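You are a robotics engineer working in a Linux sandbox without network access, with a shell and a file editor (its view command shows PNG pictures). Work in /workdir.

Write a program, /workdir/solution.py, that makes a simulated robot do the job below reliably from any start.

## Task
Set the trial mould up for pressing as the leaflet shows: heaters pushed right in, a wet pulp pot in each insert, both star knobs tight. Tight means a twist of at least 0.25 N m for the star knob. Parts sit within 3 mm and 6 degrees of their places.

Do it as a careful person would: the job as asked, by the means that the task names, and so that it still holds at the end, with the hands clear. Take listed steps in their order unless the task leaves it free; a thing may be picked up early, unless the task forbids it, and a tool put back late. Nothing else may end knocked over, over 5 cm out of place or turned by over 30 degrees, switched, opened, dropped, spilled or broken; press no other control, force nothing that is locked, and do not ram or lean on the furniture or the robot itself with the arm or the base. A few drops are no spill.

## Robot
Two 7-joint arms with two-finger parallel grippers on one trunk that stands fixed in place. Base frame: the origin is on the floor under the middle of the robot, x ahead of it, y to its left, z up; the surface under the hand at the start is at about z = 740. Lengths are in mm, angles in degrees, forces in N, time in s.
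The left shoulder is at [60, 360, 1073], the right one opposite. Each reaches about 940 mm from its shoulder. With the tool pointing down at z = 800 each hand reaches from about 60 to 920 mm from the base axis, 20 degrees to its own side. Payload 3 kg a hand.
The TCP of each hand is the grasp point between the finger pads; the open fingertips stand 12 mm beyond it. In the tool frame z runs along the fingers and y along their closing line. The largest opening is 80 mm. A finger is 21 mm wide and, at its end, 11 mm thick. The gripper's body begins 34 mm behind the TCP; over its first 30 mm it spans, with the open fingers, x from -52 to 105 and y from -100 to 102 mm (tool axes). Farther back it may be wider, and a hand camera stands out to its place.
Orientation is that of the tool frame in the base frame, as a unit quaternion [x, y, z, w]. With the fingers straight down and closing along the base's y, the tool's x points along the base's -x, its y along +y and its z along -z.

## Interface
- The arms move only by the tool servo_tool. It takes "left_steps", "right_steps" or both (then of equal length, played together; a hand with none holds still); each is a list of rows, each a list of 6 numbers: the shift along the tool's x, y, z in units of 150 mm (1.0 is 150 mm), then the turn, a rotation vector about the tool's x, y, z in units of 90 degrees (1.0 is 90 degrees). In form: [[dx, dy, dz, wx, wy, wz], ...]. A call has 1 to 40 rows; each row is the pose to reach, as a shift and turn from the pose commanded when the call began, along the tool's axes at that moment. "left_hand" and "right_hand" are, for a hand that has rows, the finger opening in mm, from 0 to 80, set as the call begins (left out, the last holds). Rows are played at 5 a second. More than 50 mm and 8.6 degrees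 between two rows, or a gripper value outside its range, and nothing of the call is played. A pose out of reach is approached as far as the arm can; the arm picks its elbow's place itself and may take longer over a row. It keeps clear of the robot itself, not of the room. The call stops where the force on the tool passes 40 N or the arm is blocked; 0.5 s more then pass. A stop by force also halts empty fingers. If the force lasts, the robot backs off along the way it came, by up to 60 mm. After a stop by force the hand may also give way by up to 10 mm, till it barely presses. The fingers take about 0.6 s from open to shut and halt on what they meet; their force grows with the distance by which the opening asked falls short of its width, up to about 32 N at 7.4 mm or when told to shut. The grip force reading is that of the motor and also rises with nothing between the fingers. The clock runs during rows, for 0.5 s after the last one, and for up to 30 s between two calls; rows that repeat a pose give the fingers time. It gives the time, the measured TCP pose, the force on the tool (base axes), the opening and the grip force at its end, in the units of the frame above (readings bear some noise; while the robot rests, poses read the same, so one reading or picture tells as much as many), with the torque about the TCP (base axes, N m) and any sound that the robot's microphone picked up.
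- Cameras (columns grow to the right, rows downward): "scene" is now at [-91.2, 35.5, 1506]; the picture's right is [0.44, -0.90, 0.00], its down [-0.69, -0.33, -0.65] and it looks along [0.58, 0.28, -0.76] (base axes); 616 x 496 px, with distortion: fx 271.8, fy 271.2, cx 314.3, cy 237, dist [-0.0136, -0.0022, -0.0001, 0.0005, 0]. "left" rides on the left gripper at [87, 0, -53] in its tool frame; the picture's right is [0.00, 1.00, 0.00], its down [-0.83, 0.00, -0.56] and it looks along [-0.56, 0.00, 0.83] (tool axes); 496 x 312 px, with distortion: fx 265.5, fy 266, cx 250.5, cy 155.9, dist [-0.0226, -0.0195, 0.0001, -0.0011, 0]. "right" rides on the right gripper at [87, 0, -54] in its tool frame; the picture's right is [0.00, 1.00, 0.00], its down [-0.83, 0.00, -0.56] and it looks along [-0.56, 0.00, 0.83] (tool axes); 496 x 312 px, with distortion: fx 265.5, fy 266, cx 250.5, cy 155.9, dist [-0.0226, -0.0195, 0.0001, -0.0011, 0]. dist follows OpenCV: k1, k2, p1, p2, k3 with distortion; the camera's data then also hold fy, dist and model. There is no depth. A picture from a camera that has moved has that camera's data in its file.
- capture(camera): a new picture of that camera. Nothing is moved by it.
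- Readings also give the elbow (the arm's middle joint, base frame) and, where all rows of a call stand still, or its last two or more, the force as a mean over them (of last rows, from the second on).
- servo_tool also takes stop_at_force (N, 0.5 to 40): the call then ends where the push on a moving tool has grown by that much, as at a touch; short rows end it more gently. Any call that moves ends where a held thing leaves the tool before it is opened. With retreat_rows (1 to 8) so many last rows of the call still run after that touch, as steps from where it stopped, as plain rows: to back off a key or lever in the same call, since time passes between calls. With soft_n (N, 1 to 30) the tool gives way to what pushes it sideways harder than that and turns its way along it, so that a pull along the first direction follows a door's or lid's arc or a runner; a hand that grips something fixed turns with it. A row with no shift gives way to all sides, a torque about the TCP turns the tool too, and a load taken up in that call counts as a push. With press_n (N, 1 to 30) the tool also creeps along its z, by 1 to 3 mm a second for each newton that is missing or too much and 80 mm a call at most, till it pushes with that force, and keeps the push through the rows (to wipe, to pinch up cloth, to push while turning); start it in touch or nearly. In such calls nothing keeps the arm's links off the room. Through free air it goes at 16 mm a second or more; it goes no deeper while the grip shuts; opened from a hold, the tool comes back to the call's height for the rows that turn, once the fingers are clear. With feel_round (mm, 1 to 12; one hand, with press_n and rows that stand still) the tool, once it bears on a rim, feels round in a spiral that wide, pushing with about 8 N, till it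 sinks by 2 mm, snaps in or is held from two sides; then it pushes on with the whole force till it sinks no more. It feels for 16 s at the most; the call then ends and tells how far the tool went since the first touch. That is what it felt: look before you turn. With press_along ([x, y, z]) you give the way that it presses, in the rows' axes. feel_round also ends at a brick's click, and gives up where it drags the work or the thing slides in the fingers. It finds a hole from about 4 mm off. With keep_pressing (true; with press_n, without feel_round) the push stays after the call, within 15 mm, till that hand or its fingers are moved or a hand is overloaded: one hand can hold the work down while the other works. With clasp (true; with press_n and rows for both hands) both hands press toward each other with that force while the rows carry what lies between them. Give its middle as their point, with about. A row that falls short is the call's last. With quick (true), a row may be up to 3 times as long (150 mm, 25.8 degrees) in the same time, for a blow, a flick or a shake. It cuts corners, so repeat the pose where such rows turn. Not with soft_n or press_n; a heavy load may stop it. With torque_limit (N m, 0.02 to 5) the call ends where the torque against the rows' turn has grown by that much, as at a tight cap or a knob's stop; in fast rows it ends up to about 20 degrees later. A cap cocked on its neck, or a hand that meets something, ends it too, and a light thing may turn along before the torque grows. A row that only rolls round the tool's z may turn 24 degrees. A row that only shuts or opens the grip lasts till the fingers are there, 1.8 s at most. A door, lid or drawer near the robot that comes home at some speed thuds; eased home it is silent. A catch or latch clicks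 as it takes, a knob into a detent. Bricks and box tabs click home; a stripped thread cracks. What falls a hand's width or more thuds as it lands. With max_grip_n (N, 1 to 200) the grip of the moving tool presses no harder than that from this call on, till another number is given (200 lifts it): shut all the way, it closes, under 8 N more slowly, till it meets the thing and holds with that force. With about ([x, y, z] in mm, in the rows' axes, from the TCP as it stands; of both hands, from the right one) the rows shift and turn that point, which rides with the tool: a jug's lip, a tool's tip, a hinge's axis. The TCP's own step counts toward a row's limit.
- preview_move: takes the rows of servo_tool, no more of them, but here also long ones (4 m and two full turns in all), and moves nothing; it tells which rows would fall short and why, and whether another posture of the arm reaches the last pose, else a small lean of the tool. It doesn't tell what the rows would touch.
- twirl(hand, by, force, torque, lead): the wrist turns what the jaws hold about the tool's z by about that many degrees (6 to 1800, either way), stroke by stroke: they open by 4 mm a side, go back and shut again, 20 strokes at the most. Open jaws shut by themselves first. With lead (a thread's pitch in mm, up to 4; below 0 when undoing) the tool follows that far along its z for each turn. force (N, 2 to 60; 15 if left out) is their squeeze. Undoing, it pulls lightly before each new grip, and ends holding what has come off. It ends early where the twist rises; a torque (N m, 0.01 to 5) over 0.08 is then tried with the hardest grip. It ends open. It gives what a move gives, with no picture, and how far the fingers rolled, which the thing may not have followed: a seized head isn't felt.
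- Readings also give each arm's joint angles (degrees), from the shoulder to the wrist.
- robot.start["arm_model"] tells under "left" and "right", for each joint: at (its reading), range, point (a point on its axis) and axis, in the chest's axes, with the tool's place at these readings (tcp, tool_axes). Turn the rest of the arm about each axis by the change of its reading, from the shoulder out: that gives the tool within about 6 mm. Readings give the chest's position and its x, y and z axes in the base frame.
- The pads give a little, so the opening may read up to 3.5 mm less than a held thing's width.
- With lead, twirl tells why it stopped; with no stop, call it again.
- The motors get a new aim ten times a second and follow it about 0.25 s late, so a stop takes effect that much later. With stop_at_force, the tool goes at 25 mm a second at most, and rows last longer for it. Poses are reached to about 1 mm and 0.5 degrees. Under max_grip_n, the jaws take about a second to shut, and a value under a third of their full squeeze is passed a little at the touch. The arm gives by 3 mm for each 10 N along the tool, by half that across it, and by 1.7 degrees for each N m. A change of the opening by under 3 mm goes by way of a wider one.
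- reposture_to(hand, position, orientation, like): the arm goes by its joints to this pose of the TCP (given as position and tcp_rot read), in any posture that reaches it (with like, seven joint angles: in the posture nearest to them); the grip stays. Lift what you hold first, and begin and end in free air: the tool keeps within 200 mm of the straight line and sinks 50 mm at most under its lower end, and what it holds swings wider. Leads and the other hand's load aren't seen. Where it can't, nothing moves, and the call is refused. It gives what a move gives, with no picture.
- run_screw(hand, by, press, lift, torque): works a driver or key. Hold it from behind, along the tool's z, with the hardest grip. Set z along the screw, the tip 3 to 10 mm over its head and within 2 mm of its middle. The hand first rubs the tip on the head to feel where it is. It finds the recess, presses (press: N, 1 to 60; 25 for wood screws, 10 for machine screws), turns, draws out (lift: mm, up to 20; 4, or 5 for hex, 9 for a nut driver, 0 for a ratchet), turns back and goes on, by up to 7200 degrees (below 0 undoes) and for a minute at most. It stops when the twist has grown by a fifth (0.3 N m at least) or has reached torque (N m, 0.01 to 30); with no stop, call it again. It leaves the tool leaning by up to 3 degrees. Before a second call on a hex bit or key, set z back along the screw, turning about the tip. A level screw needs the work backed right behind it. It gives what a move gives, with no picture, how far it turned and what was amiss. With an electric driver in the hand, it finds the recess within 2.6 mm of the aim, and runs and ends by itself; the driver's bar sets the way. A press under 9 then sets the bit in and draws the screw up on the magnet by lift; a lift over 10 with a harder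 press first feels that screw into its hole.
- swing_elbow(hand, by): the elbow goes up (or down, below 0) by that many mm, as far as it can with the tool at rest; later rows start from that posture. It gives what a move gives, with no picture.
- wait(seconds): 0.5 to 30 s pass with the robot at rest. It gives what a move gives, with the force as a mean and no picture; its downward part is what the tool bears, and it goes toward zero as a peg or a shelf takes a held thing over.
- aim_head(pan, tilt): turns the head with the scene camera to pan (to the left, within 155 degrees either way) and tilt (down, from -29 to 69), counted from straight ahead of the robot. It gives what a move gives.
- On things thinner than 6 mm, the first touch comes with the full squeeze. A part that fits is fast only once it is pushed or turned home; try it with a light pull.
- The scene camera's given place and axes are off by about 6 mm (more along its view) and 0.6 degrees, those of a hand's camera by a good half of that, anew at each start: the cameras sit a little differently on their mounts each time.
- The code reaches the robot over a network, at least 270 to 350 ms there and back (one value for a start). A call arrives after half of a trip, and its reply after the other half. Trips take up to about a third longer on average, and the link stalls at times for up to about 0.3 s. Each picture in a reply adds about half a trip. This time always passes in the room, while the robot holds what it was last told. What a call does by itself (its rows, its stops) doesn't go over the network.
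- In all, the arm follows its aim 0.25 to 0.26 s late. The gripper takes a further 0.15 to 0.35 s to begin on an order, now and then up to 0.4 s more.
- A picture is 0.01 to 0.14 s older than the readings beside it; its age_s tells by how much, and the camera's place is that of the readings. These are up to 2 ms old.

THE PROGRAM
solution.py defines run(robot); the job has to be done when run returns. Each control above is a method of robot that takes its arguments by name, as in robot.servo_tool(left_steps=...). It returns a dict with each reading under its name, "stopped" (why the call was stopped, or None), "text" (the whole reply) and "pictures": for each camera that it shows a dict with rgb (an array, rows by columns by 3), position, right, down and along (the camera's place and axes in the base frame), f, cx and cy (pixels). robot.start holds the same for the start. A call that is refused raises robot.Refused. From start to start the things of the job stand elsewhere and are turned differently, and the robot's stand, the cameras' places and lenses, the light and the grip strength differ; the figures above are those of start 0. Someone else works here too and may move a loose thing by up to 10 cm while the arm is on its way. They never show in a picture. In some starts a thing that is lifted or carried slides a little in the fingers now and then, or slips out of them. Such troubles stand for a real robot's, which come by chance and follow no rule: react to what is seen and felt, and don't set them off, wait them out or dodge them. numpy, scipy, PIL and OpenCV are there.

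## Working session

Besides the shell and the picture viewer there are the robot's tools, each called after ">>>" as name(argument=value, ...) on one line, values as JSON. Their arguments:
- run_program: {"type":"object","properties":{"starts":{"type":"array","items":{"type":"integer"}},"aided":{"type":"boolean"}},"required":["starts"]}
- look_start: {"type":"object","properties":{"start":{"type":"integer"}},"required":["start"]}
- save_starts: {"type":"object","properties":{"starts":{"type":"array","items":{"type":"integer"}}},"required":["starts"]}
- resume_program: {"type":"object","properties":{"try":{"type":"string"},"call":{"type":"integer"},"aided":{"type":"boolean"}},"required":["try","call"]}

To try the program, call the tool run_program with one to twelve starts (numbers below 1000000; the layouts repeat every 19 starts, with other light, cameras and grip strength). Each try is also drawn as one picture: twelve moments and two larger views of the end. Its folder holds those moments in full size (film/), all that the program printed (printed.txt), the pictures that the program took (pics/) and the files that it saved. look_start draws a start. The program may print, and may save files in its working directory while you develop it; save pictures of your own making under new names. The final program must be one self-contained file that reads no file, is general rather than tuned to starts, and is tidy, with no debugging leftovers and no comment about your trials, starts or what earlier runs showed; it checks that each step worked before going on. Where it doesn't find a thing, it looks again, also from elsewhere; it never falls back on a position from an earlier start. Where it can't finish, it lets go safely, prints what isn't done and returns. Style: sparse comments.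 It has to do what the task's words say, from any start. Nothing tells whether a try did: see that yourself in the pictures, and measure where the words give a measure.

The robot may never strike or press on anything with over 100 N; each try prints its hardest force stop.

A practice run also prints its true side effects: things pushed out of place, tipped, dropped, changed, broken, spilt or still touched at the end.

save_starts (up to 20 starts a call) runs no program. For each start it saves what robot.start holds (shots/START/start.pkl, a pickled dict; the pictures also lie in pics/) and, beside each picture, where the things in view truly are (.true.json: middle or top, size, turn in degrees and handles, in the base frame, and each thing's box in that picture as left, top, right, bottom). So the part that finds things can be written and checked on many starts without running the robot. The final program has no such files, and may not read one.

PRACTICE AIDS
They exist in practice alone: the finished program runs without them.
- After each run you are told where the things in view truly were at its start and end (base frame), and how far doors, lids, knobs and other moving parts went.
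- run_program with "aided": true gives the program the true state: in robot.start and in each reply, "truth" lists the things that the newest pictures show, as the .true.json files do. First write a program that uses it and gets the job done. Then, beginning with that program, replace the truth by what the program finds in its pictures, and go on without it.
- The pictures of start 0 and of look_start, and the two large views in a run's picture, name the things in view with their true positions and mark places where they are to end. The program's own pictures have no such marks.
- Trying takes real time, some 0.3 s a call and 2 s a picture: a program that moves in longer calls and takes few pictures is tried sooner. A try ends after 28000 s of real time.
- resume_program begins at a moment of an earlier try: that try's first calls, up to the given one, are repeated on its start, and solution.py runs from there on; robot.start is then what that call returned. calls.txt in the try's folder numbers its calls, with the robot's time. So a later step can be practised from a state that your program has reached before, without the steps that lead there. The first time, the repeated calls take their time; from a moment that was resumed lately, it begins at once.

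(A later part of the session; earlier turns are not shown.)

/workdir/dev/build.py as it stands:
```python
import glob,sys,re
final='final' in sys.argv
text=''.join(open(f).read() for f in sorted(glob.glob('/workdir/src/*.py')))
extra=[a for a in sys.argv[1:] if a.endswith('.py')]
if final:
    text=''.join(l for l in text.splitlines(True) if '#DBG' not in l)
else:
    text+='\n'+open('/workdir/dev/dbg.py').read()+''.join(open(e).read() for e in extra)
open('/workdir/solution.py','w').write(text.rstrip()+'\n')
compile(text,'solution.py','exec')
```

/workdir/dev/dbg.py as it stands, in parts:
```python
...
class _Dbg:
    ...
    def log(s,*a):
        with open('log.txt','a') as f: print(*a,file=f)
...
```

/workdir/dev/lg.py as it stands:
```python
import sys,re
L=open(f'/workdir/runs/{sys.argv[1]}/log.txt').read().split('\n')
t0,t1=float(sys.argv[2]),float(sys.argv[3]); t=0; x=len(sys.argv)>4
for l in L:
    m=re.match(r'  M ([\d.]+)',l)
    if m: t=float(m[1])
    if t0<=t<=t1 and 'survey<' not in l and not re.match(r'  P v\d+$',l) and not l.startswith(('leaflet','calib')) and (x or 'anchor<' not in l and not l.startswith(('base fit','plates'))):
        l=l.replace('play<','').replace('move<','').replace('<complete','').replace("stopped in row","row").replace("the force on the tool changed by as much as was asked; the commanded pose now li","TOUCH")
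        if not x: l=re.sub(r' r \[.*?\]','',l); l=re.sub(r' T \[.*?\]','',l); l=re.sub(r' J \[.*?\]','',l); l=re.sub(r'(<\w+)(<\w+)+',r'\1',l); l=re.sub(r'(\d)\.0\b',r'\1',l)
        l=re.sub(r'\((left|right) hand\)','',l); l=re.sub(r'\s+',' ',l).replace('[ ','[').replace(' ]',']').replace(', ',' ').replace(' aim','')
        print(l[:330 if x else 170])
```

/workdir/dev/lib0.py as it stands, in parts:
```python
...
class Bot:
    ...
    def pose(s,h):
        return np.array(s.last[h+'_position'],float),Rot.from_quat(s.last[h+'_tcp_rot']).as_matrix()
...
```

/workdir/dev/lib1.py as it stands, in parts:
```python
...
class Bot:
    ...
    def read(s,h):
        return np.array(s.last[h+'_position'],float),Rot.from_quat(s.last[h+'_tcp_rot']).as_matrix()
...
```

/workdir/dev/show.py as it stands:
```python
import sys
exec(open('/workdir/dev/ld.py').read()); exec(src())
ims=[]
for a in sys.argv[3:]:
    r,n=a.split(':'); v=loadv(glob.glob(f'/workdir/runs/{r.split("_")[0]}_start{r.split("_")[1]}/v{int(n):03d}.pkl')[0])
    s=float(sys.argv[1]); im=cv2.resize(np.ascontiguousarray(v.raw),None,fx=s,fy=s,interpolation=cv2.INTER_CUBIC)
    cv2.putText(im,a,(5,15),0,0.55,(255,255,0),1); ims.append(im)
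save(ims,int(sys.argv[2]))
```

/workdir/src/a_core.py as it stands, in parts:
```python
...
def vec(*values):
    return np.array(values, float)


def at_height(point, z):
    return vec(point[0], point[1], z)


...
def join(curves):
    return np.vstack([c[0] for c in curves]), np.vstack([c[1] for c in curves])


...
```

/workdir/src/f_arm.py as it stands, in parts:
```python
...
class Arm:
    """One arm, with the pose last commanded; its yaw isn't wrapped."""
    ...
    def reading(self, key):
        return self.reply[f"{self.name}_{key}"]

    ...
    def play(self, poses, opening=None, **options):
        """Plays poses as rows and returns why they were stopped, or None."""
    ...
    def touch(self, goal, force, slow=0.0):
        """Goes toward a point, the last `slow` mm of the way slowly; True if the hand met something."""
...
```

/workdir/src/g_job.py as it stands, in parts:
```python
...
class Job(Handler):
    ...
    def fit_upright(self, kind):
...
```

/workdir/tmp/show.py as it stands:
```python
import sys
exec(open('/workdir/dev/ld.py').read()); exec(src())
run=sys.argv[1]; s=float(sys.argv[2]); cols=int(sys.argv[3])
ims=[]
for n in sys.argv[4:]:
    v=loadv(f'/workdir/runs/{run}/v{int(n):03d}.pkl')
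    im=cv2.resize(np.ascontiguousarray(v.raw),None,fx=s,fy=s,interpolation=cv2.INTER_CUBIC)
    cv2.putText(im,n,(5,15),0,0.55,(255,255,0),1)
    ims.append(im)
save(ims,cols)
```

```bash
cd /workdir; python3 dev/lg.py 046_start82 240 260 | cut -c1-170; echo ...; python3 dev/lg.py 046_start82 940 968 | cut -c1-170;  echo ...; python3 dev/lg.py 046_start82 1060 1190 | grep -v ^lying | cut -c1-200
```

```text
 M 240.1 l glide<rise [503.5 285.7 815.] 0 0 0 d [1. 0.3 2.] F [0.2 0.3 -0.2] w 0.1 23.7 
 M 243.4 l travel<view_base [528.9 317.7 895.] 0 0 0 d [1.4 1. 1.] F [0.6 0.6 -0.6] w 80 0.1 
misplaced heater [array([-0.26 0.72 -0.])]
STEP 3 sensor (-38 -32 781)
grasp left sensor [753.8 -112.79 768. -10. 24. 0.] 24 39
 M 252.9 l travel<pick [734.6 -109.4 811.9] -10 24 0 d [-3.2 -0.4 -0.8] F [-0.6 0.4 -0.6] w 35.9 0 
 P v027 sensor [758 -111 759] y-64 t0
lying sensor [(347 0.29) (-6 0.32) (190 0.18) (155 0.29)]
 M 258.1 l glide<rise [734.6 -109.4 921.9] -10 24 0 d [-0.1 1. -0.1] F [-0.3 -0.4 -0.4] w 35.9 0 
 P v028 sensor [758 -111 759] y-64 t0
lying sensor [(167 0.4) (350 0.36) (176 0.38) (-5 0.3)]
SETBACK the sensor isn't where it was
...
 M 940 l travel<view_base [604.8 450.4 915.] -90 0 0 d [0.1 -0.7 0.8] F [-0.1 0.9 -0.3] w 80.2 0 
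 P v125 lp pot [605 414 810] y-126 t0 insert [605 414 800] y-56 t0
misplaced pot [array([-0.02 -0.52 0.])]
STEP 10 sleeve (0 -110 792)
grasp left sleeve [470.43 -160.37 770. -90. -0. 0.] 0 4
 M 953.3 l travel<pick [470.4 -160.4 818.] -90 0 0 d [-1.1 -0.3 0.4] F [-0.3 -0.8 0.5] w 47.1 0 
 P v126 sleeve [472 -159 758] y-33 t0
sight sleeve [472.2 -159.46 740.] [1.77 0.92 0.] 0.98 [0. 0. 0.]
grasp left sleeve [472.2 -159.46 770. -90. -0. 0.] 0 2
 M 956.5 l pick<fetch [472.2 -159.5 808.4] -90 0 0 d [-0.6 0.2 0.5] F [0.2 0.8 -0.9] w 47.7 0 
 M 959.7 l touch<pick [472.2 -159.5 770.] -90 0 0 d [1. -0. 1.8] F [0.3 -0.3 -0.4] w 47.8 0.1 
 M 961.8 l grip<pick [472.2 -159.5 770.] -90 0 0 d [1.1 -0. 1.8] F [0.5 0.4 0.2] w 24.2 31.4 
 P v127 sleeve [473 -159 758] y-33 t0
 M 965.7 l travel<present [604.8 240.9 900.] -90 0 0 d [-93. -279.8 -84.1] F [1.3 1.4 -0.1] w 0 21.2 ['row 12 : the held thing left the tool; the commanded pose is now th
SETBACK the sleeve slipped from the fingers
 M 967.2 l glide<rise [511.8 -38.9 865.9] -90 0 -0 d [1.6 -1.5 -0.4] F [-0.5 0 0] w 0 21.3 
...
 M 1064.8 l touch<fit_upright [604.2 241.1 815.8] -90 0 0 d [-0.9 1.5 7.7] F [0.4 2.2 1] w 23.5 30.9 ['row 20 : the force on the tool changed by as much as was asked; the
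 M 1066.7 l set_fingers<release [604.2 241.1 823.5] -90 0 0 d [0.2 0.8 -0.6] F [1 0.4 -0.3] w 44.8 0 
 M 1068.6 l glide<rise [604.2 241.1 890.] -90 0 0 d [0.8 -0.7 -0.7] F [-0.5 -0.1 -0.1] w 44.8 0 
 M 1071.8 l travel<view_base [604.2 275.8 915.] -90 0 0 d [0.6 0.4 0.7] F [0.1 0.5 0.7] w 79.7 0.1 
 P v146 insert [605 286 800] y-99 t0 heater [577 286 764] y-90 t90 lp pot [604 286 810] y32 t0 sleeve [605 240 810] y-45 t0
misplaced sleeve [array([0.54 1.13 0.])]
STEP 11 sleeve (0 110 792)
grasp left sleeve [785.38 338.17 770. 0. 12. 0.] 12 78
 M 1081.1 l travel<pick [775.4 338.2 817.] -0 12 0 d [0.7 0.1 1.1] F [-0.5 1.5 0.1] w 44.5 0 
 P v147 sleeve [788 339 758] y169 t0
sight sleeve [787.61 339.02 740.] [2.23 0.85 0.] 0.93 [0. 0. 0.]
grasp left sleeve [787.61 339.02 770. 0. 12. 0.] 12 84
 M 1088.1 l pick<fetch [779.6 339. 807.6] 0 12 0 d [0.6 0.2 0.8] F [-0.3 -0.4 -0.9] w 44.5 0.1 
 M 1090.9 l touch<pick [787.6 339. 770.] 0 12 0 d [0.8 1.5 0.3] F [0.6 0.4 -0.6] w 44.5 0.1 
 M 1093 l grip<pick [787.6 339. 770.] 0 12 0 d [0.9 1.3 0.7] F [0 -0.9 1] w 24 30.8 
 P v148 sleeve [788 340 758] y168 t0
set down sleeve [680. 144. 770.49 -180. 12. 0.] [680.63 144. 740.] 180 0
 M 1099.6 l travel<set_down [683.3 165.8 877.3] -160 12 0 d [35. 170.9 -43.] F [-0.6 0.1 0.3] w 0 24.4 ['row 10 : the held thing left the tool; the commanded pose is now 
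SETBACK the sleeve slipped from the fingers
 M 1101.1 l glide<rise [718.3 336.7 884.3] -1 12 -0 d [-0.8 -1.7 1.7] F [0.9 0.1 0.4] w 0 23.8 
 M 1108 l travel<park [392. 650. 980.] -0 0 0 d [-0.7 -0.3 2.] F [0.2 -0.1 0.1] w 0 24.2 
BENCH [603.05 349.63 0.] -0.1 [('sleeve' [739 408 740] 0 0 0) ('r knob' [640 -21 740] 0 0 0) ('r knob' [744 41 740] 0 0 0) (' plate' [719 687 786] -86 0 1)]
STEP 11 sleeve (0 110 792)
 M 1164.8 r travel<park [400. -500. 980.] -0 0 0 d [-0.9 -0.3 0.9] F [0.7 0.3 0] w 19.5 0 
 M 1169.8 l travel<view_base [603.3 494.6 915.] -90 0 0 d [1.3 -0.2 1.5] F [-0.3 0.3 -0.6] w 79.4 0 
misplaced sleeve []
 M 1174.3 l travel<view_base [630.3 471.8 915.] -90 0 0 d [-0.8 1.2 -0.6] F [0.6 -0.6 -0.2] w 79.4 0.1 
misplaced sleeve []
 M 1177 l travel<view_base [574.9 511.9 915.] -90 0 0 d [0.5 1.9 -0.2] F [-0.3 0.1 0.3] w 79.4 0 
misplaced sleeve []
grasp left sleeve [739.45 407.78 770. -40. -0. 0.] 0 134
 M 1189 l travel<pick [739.4 407.8 818.] -40 0 0 d [0.1 0. -0.4] F [-0.4 0.1 -0.1] w 44.5 0 
 P v164 sleeve [762 374 753] y-150 t90
sight sleeve [752.94 390.18 752.19] [13.5 -17.6 12.19] 0.92 [299.59 90.01 0.]
SETBACK the sleeve is out of reach
```

```bash
cd /workdir; python3 dev/show.py 1.0 3 046_82:27 046_82:28 046_82:147 046_82:164 046_82:151 046_82:152; python3 dev/lg.py 046_start82 300 700 | grep -E "^grasp|sight|SETB|BENCH|set down" | cut -c1-230
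```

```text
grasp left sensor [753.03 -111.75 768. -10. 24. 0.] 24 41
SETBACK the sensor isn't where it was
BENCH [603.15 349.96 0.] 0 [('sensor' [754 -110 740] 0 0 0) ('insert' [416 541 740] 0 0 0) ('insert' [423 787 740] 0 0 0) ('insert' [476 686 740] 0 0 0) ('pot' [726 384 7
grasp left sensor [753.82 -110.42 768. -0. 24. 0.] 24 40
 M 453.6 l glide<sight [734.3 -110.4 811.9] 0 24 0 d [0.3 -0.8 0.3] F [0.3 0.4 0.8] w 36 0 
sight sensor [755.17 -112.62 740.] [1.35 -2.21 0.] 0.9 [0. 0. 0.]
grasp left sensor [755.17 -112.62 768. -10. 24. 0.] 24 46
SETBACK the sensor isn't where it was
BENCH [602.39 349.65 0.] -0.1 [('sensor' [753 -113 740] 0 0 0) ('insert' [476 691 740] 0 0 0) ('insert' [416 538 740] 0 0 0) ('insert' [422 785 740] 0 0 0) ('pot' [575 70
grasp left sensor [753.39 -112.77 768. -10. 24. 0.] 24 40
SETBACK the sensor isn't where it was
BENCH [603.52 349.72 0.] -0 [('sensor' [756 -112 740] 0 0 0) ('insert' [476 689 740] 0 0 0) ('insert' [423 787 740] 0 0 0) ('insert' [417 539 740] 0 0 0) ('pot' [610 792 
grasp left sensor [755.58 -112.34 768. -40. 24. 0.] 24 42
sight sensor [753.54 -108.25 740.] [-2.04 4.09 0.] 0.79 [0. 0. 0.]
grasp left sensor [753.54 -108.25 768. -40. 24. 0.] 24 54
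```

View /workdir/tmp/m.png

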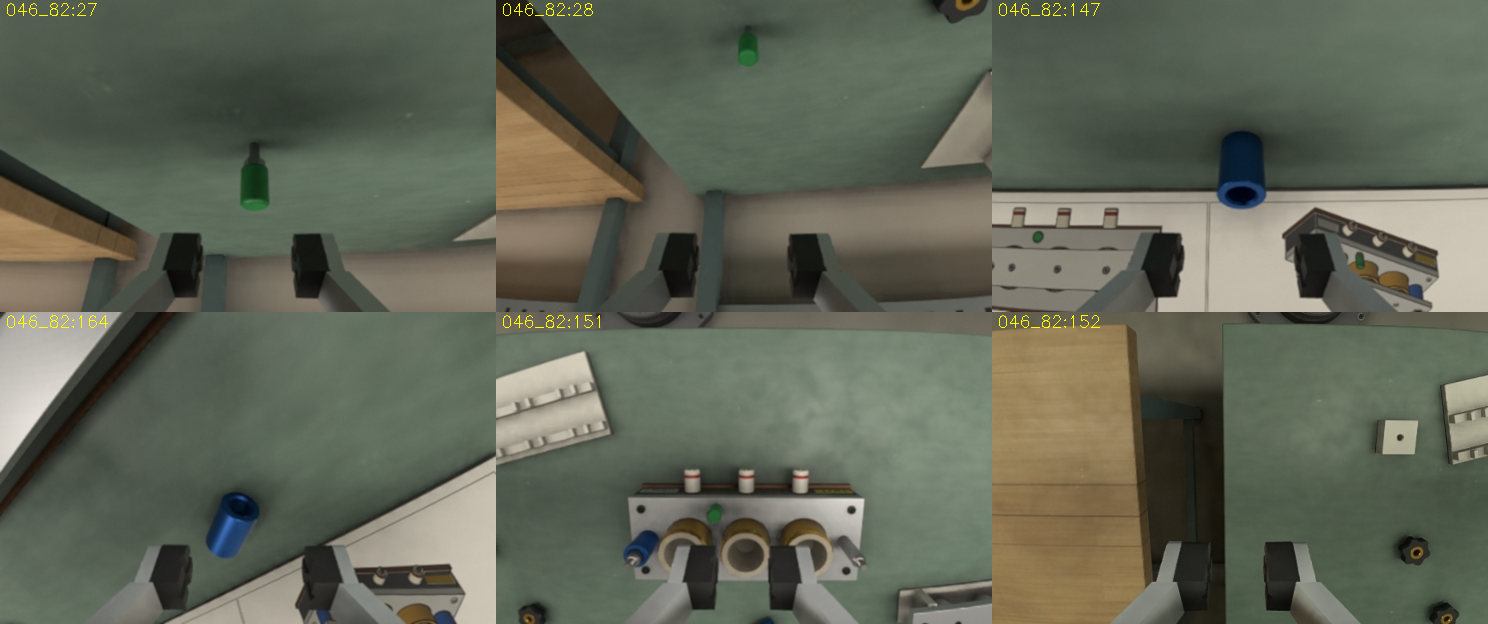

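```bash
cd /workdir; python3 dev/lg.py 046_start77 300 344 x | grep -v anchor | cut -c1-250 | sed 's/ J \[.*\] *\[/ [/; s/ T \[[^]]*\]//'; echo; python3 dev/lg.py 046_start79 570 615 x | grep -v anchor | cut -c1-250| sed 's/ J \[.*\] *\[/ [/; s/ T \[[^]]*\]//'
```

```text
 M 300.4 l travel<view_base [604.2 203.5 915.] -90 0 0 d [0. -0.4 -1.9] r [-0.2 -0.2 -0.2] F [-0.4 0.9 -0.1] w 80.2 0.0 J [0 16 16 124 -6 41 -70] 
 P v033 heater [577.0 200.0 764.0] y-90 t90 d base [605.0 200.0 794.0] y-90 t0
base fit [604.34 201.27 -0.01 -0.01] 0.86 121
misplaced sensor [array([0.49 1.35 0.])]
STEP 4 insert (0.0 -64.0 780.0)
grasp left insert [461.07 431.91 770. -90. -0. 0.] 0 2
 M 307.6 l travel<pick [461.1 431.9 818.] -90 0 0 d [-1. 0.6 0.9] r [0.2 -0.2 -0.] F [0.9 0.4 0.6] w 71.9 0.0 J [-20 9 8 154 -6 16 -96] 
 P v034 insert [461.0 432.0 760.0] y-23 t0
sight insert [460.13 432.96 740.] [-0.94 1.05 0.] 0.99 [0. 0. 0.]
grasp left insert [460.13 432.96 770. -90. -0. 0.] 0 1
 M 310.2 l pick<fetch [460.1 433. 808.4] -90 0 0 d [0.1 -0.1 0.7] r [0.2 -0.2 -0.] F [0.7 -0.4 0.1] w 71.9 0.1 J [-19 11 7 154 -7 14 -95] 
 M 312.9 l touch<pick<fetch [460.1 433. 770.] -90 0 0 d [0.8 -0.7 -0.3] r [0.2 -0.2 -0.] F [1.3 -0.8 0.4] w 71.9 0.1 J [-16 19 4 152 -10 9 -92] 
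 M 315.0 l grip<pick<fetch [460.1 433. 770.] -90 0 0 d [0.3 -0.8 -0.3] r [0. 0. -0.] F [-1.0 0.4 1.8] w 51.7 30.6 J [-17 19 5 152 -10 9 -93] 
 P v035 insert [460.0 432.0 760.0] y-23 t0
 M 321.2 l travel<present [604.3 136.3 900.] -90 0 0 d [0.3 0.9 0.4] r [-0.1 -0.1 -0.1] F [-0.1 -0.3 -4.6] w 51.3 30.0 J [5 21 17 119 -9 42 -61] 
 P v036 insert [605.0 136.0 884.0] y-27 t0 heater [577.0 136.0 764.0] y-90 t90
base fit [604.61 201.38 -0.07 -0.26] 0.85 53
 M 323.9 l glide<present [604.4 136.4 830.8] -90 0 0 d [1. 0.2 0.3] r [-0.1 -0.1 -0.] F [-0.5 1.1 -5.4] w 51.3 29.6 J [7 29 15 118 -13 34 -59] 
 M 326.0 l touch<fit_upright<advance [604.4 136.4 802.8] -90 0 0 d [0.1 0.3 12.6] r [-0.1 -0.1 -0.] F [-0.1 0.6 -2.3] w 51.8 29.5 ['row 6 : TOUCH']
 M 327.7 l fit_upright<advance<persist [604.4 136.4 815.4] -90 0 0 d [0.1 0.3 0.] r [-0.1 -0.1 -0.] F [0.0 1.9 6.4] w 51.8 29.1 J [8 31 14 118 -14 32 -58] 
 M 329.1 l touch<fit_upright<advance [604.5 136.7 802.8] -90 0 0 d [-0.1 0.1 12.6] r [0. 0. -0.] F [-0.8 0.6 -1.9] w 51.8 29.6 ['row 3 : TOUCH']
 M 334.6 l fit_upright<advance<persist [604.5 136.7 815.4] -90 0 0 d [0.3 0.4 1.4] r [0.2 0.4 2.3] F [0.4 -0.1 -0.7] w 51.8 29.4 ['the left tool went since the first touch: [1.1 0.3 -0.2]' 'row 4 : it s
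 M 336.0 l touch<fit_upright<advance [604.8 137.1 802.8] -88 -0 -0 d [0. 0. 14.] r [-0. 0. 0.] F [-0.4 0.5 -2.7] w 51.8 30.1 ['row 3 : TOUCH']
 M 340.8 l fit_upright<advance<persist [604.8 137.1 816.8] -88 -0 -0 d [-1. 0.8 -1.4] r [-0.3 -0.5 1.] F [1.3 -0.8 -2.9] w 51.8 29.5 ['the left tool went since the first touch: [-1.6 0.5 0.0]' 'row 4 : i
 M 342.3 l touch<fit_upright<advance [603.8 137.9 802.8] -87 0 0 d [0. -0.2 12.4] r [-0. 0.2 -0.] F [0.6 -1.0 -2.8] w 51.8 29.0 ['row 3 : TOUCH']
SETBACK the insert doesn't go home
 M 343.8 l glide<rise [603.8 137.9 865.2] -87 0 0 d [-0.1 0.7 0.2] r [-0. 0.2 -0.] F [0.2 -0.3 -4.9] w 51.8 29.4 J [6 25 16 119 -11 37 -58] 
set down insert [456. 400. 769.79 -86.76 0. 0.] [455.97 400.53 740.] -86.75900731674224 0.0

 M 574.1 l travel<pick [639.3 645.2 842.2] -9 -1 1 d [-0.4 -0.2 -0.4] r [-0.1 0.2 0.1] F [-0.7 -0.8 -0.5] w 62.1 0.0 J [-15 35 -12 105 9 41 -40] 
 P v063 plate [640.0 647.0 760.0] y-10 t0
sight punch plate [640.03 645.86 778.42] [1.49 -0.44 -0.29] 0.93 [-9.47 -0.08 0.42]
grasp left punch plate [640.03 645.86 771.92 -9.47 -0. 0.] 0 4
 M 576.6 l pick<fetch [640. 645.9 827.9] -9 0 0 d [0.1 0.4 0.4] r [0.1 0.3 -0.] F [0.2 0.6 -1.3] w 62.1 0.1 J [-16 37 -11 104 10 40 -42] 
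 M 580.1 l touch<pick<fetch [640. 645.9 771.9] -9 0 0 d [0.3 0. -0.4] r [0.1 0.3 -0.] F [1.0 -0.3 0.2] w 62.1 0.0 J [-17 43 -10 103 11 35 -42] 
 M 582.1 l grip<pick<fetch [640. 645.9 771.9] -9 0 0 d [-0. 0.1 -0.2] r [0. 0.2 0.1] F [-0.6 -0.7 2.1] w 47.9 20.8 J [-17 43 -9 103 11 35 -42] 
 P v064 plate [640.0 646.0 760.0] y-9 t0
 M 589.9 l travel<present [604.7 151. 900.] -90 0 0 d [0.5 -0.8 0.] r [0. 0. 0.4] F [0.1 0.8 -4.6] w 47.9 20.3 J [9 20 12 120 -6 41 -64] 
 M 591.3 l glide<present [604.7 151. 867.3] -90 0 0 d [-0.3 0.4 -1.] r [0.1 0.1 -0.1] F [-0.2 -0.6 -5.3] w 47.9 21.4 J [10 24 11 120 -8 37 -64] 
 M 594.4 l touch<fit_upright<advance [604.7 151. 824.3] -90 0 0 d [-0.1 -0.2 12.2] r [0.1 0.1 0.1] F [-0.6 -1.1 -2.9] w 47.9 21.2 ['row 12 : the force on the tool changed by as much as was asked; the comma
 M 596.0 l fit_upright<advance<persist [604.7 151. 836.5] -90 0 0 d [-0.1 -0.2 0.] r [0. 0. 0.1] F [-2.0 -2.0 5.4] w 47.9 21.0 J [10 27 11 120 -9 34 -63] 
 M 597.8 l touch<fit_upright<advance [604.6 150.8 824.3] -90 0 0 d [0. 0. 12.2] r [0. 0. -0.] F [-0.1 -0.7 -2.5] w 47.9 21.5 ['row 5 : TOUCH']
 M 602.7 l fit_upright<advance<persist [604.6 150.8 836.5] -90 -0 0 d [0.5 -0.4 -0.1] r [0. 0. -0.] F [0.2 0.0 -3.4] w 47.9 20.9 ['the left tool went since the first touch: [0.5 -0.3 -0.1]' 'row 4 : it san
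 M 604.6 l touch<fit_upright<advance [605.1 150.4 824.3] -90 0 0 d [0. -0.1 12.1] r [0. 0. 0.1] F [-0.3 -0.7 -3.2] w 47.9 21.6 ['row 5 : TOUCH']
 M 610.7 l fit_upright<advance<persist [605.1 150.4 836.4] -90 -0 0 d [-0.7 -0.5 0.7] r [0. -0.2 -0.2] F [1.6 1.2 -5.8] w 47.9 21.0 ['the left tool went since the first touch: [-1.1 0.2 -0.1]' 'row 4 : it 
 M 612.6 l touch<fit_upright<advance [604.4 149.9 824.3] -90 -0 0 d [0.1 -0.1 12.8] r [-0. 0. 0.] F [0.2 0.2 -2.5] w 47.9 21.5 ['row 5 : TOUCH']
SETBACK the punch plate doesn't go home
 M 614.1 l glide<rise [604.4 149.9 887.1] -90 -0 0 d [0.4 -0.7 1.] r [-0. 0. 0.] F [0.1 -0.4 -4.3] w 47.9 21.1 J [9 21 13 120 -7 39 -64] 
set down punch plate [760. 304. 772.35 -90.16 0. 0.] [760. 303.97 779.] -90.1620816292231 0.0
```

```bash
cd /workdir; grep -E "^  M (334.6|340.8) " runs/046_start77/log.txt | sed 's/.*J \[/J [/'; grep -E "^  M (602.7|610.7) " runs/046_start79/log.txt | sed 's/.*J \[/J [/'; grep -A1 -E "^  M (321.2) " runs/046_start77/log.txt | tail -1;  python3 - <<'EOF'
import glob,re,collections
# how each upright seating went: z after each touch relative to first aim
for d in sorted(glob.glob('/workdir/runs/04[06]_*')):
    L=open(d+'/log.txt').read().split('\n'); out=[]; cur=None
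    for l in L:
        if l.startswith('STEP'): cur=[l.split()[2][:4]]; out.append(cur)
        m=re.match(r'  M [\d.]+ . play<touch<fit_upright.*? d \[ *(\S+) +(\S+) +(\S+) *\]',l)
        if m: cur.append(round(float(m[3])-7))
    print(d[-7:],' '.join(f"{c[0]}{c[1:]}" for c in out if len(c)>1 and c[0]!='pot'))
EOF
```

```text
J [8, 31, 14, 118, -13, 33, -56] ['the left tool went since the first touch: [1.1, 0.3, -0.2]', 'stopped in row 4 (left hand): it sank and bears again, or is held from two sides; the commanded pose is now th']
J [8, 31, 14, 118, -13, 32, -56] ['the left tool went since the first touch: [-1.6, 0.5, 0.0]', 'stopped in row 4 (left hand): it sank and bears again, or is held from two sides; the commanded pose is now th']
J [10, 27, 11, 120, -9, 34, -63] ['the left tool went since the first touch: [0.5, -0.3, -0.1]', 'stopped in row 4 (left hand): it sank and bears again, or is held from two sides; the commanded pose is now th']
J [10, 27, 11, 120, -9, 34, -63] ['the left tool went since the first touch: [-1.1, 0.2, -0.1]', 'stopped in row 4 (left hand): it sank and bears again, or is held from two sides; the commanded pose is now th']
  P v036 insert [605.0, 136.0, 884.0] y-27 t0 heater [577.0, 136.0, 764.0] y-90 t90
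start58 sens[9, 8, 0] inse[-1] inse[10, -1] inse[9, 0] slee[44, -1] slee[0] punc[4, -1]
start62 sens[10, 1] inse[12, 9, 0] inse[4, 4] inse[12, 10, 1] slee[0] slee[-1] punc[6, 6, 0]
start72 sens[11, 10, 0] inse[10, 0] inse[11, 1] inse[9, 1] slee[0] slee[0] punc[3]
start76 sens[9, 0] inse[11, 0] inse[0] inse[0] slee[0] slee[0] punc[4, 0]
start77 sens[10, 11, 0] inse[6, 6, 7, 5] inse[0] inse[10, 0] inse[-2] slee[1] slee[0] punc[1]
start78 sens[10, 8, 1] inse[10, 2] inse[10, 10, 0] inse[0] slee[2] slee[-1] punc[1]
start79 sens[-1] inse[12, 11, 0] inse[9, 0] inse[1] slee[-1] slee[0] punc[5, 5, 5, 6] punc[6, 2]
start80 sens[10, 9, 0] inse[0] inse[0] inse[10, 10, 1] slee[-1] slee[0] punc[1]
start82 sens[10, 11, 0] inse[-1] inse[9, 0] inse[-1] slee[1]
```

```bash
cd /workdir; awk '$2>593 && $2<613' runs/046_start79/calls.txt | tr '\n' ';'; echo; awk '$2>325 && $2<343' runs/046_start77/calls.txt | tr '\n' ';'
cat > dev/ex27.py <<'EOF'

def run(robot):
    arm=Arm(robot,'left'); a=2.0 if arm.width<50 else 6.0
    for k in range(3):
        z=arm.pose[2]
        arm.play([arm.pose + vec(0,0,0,a*s,0,0) for s in (0,0,0,.5,1,1,0,-1,-1,0,1,0,-1,0,0)], press_n=10)
        print(arm.pose, arm.reading('contact_force'),arm.reading('wrist_torque'))
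        arm.touch(at_height(arm.pose, z - 12), 10, slow=11)
        print(' ->',z,arm.pose)
EOF
python3 dev/build.py dev/ex27.py
```

```text
259 594.4 s servo_tool;260 596.0 s servo_tool;261 597.8 s servo_tool;262 602.7 s servo_tool;263 604.6 s servo_tool;264 610.7 s servo_tool;265 612.6 s servo_tool;
140 326.0 s servo_tool;141 327.7 s servo_tool;142 329.1 s servo_tool;143 334.6 s servo_tool;144 336.0 s servo_tool;145 340.8 s servo_tool;146 342.3 s servo_tool;
```

```bash
cd /workdir; ls; wc -l src/*.py dev/*.py; cat dev/build.py; cat dev/dbg.py; cat dev/ex27.py
```

```text
dev
old
pics
runs
shots
solution.py
src
start0
tmp
    87 src/a_core.py
   216 src/b_view.py
    56 src/c_calib.py
   444 src/d_find.py
   218 src/e_bench.py
   250 src/f_arm.py
   523 src/g_job.py
    10 dev/build.py
    24 dev/dbg.py
     6 dev/ed.py
    14 dev/ex1.py
    15 dev/ex10.py
    42 dev/ex11.py
    35 dev/ex12.py
    17 dev/ex13.py
    11 dev/ex14.py
    13 dev/ex15.py
    22 dev/ex16.py
    13 dev/ex17.py
    10 dev/ex18.py
    17 dev/ex19.py
    29 dev/ex2.py
    36 dev/ex20.py
    42 dev/ex21.py
    15 dev/ex22.py
    18 dev/ex23.py
    24 dev/ex24.py
    39 dev/ex25.py
    55 dev/ex26.py
     9 dev/ex27.py
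    14 dev/ex3.py
    28 dev/ex4.py
    30 dev/ex5.py
    46 dev/ex6.py
    22 dev/ex7.py
    39 dev/ex8.py
    26 dev/ex9.py
    38 dev/ld.py
    11 dev/lg.py
     9 dev/lgl.py
    35 dev/lib0.py
    50 dev/lib1.py
    16 dev/mont.py
     6 dev/pr.py
     8 dev/show.py
     5 dev/st.py
    49 dev/vis0.py
  2742 total
import glob,sys,re
final='final' in sys.argv
text=''.join(open(f).read() for f in sorted(glob.glob('/workdir/src/*.py')))
extra=[a for a in sys.argv[1:] if a.endswith('.py')]
if final:
    text=''.join(l for l in text.splitlines(True) if '#DBG' not in l)
else:
    text+='\n'+open('/workdir/dev/dbg.py').read()+''.join(open(e).read() for e in extra)
open('/workdir/solution.py','w').write(text.rstrip()+'\n')
compile(text,'solution.py','exec')
import pickle, time
class _Dbg:
    def __init__(s): s.n=0; s.truth=None; s.quiet=False; s.budget=10
    def log(s,*a):
        with open('log.txt','a') as f: print(*a,file=f)
    def move(s,a):
        r=a.reply; p,R=a.measured; s.clock=r['clock']
        extra=[l[:110] for l in r['text'].split('\n') if l and not l.startswith(('left_','right_','chest','head','clock','left joints','right joints','stops so far'))]
        import sys
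        f=sys._getframe(2); names=[]
        while f and len(names)<4 and f.f_code.co_name!='run': names.append(f.f_code.co_name); f=f.f_back
        s.log(f"  M {r['clock']:.1f} {a.name[0]} {'<'.join(names)} aim",np.round(a.position,1),f"{a.pose[3]:.0f} {a.pose[4]:.0f} {a.pose[5]:.0f} d",np.round(p-a.position,1),'r',np.round(rotvec(R@a.axes.T),1),'F',a.reading('contact_force'),'T',a.reading('wrist_torque'),'w',a.width,a.reading('gripper_force'),'J',np.round(a.reading('joint angles')).astype(int).tolist(),extra or '')
    def picture(s,a,r):
        s.n+=1; s.truth=r.get('truth')
        pic=dict(r['pictures'][a.name]); pic['rgb']=cv2.imencode('.png',pic['rgb'][:,:,::-1])[1].tobytes()
        pickle.dump(dict(pic=pic,truth=s.truth,hand=a.name,aim=(a.position,a.axes,a.pose[3],a.pose[4]),anchored=a.anchored,measured=a.measured,width=a.width,mount=a.mount,tint=a.tint,load=a.load and a.load.part.kind.name,clock=a.reply['clock']),open(f'v{s.n:03d}.pkl','wb'))
        s.log(f"  P v{s.n:03d}",*[f"{t['name'][-6:]} {t['centre']} y{t['yaw']:.0f} t{t['tilt']}" for t in (s.truth or []) if norm((vec(*t['centre'])-a.position)[:2])<45])
    def bench(s,b):
        s.log('BENCH',b.base.centre,round(b.base.yaw,1),[(p.kind.name[-6:],p.place.round().tolist(),round(p.yaw),round(p.pitch),round(p.roll)) for p in b.parts])
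    def setback(s,e):
        s.log('SETBACK',e); print(f"{s.clock:.0f} SB",str(e)[:70]); s.budget-=1
        if s.budget<0: raise RuntimeError('dev budget')
DBG=_Dbg()
np.set_printoptions(precision=2,suppress=True,linewidth=200)

def run(robot):
    arm=Arm(robot,'left'); a=2.0 if arm.width<50 else 6.0
    for k in range(3):
        z=arm.pose[2]
        arm.play([arm.pose + vec(0,0,0,a*s,0,0) for s in (0,0,0,.5,1,1,0,-1,-1,0,1,0,-1,0,0)], press_n=10)
        print(arm.pose, arm.reading('contact_force'),arm.reading('wrist_torque'))
        arm.touch(at_height(arm.pose, z - 12), 10, slow=11)
        print(' ->',z,arm.pose)
```

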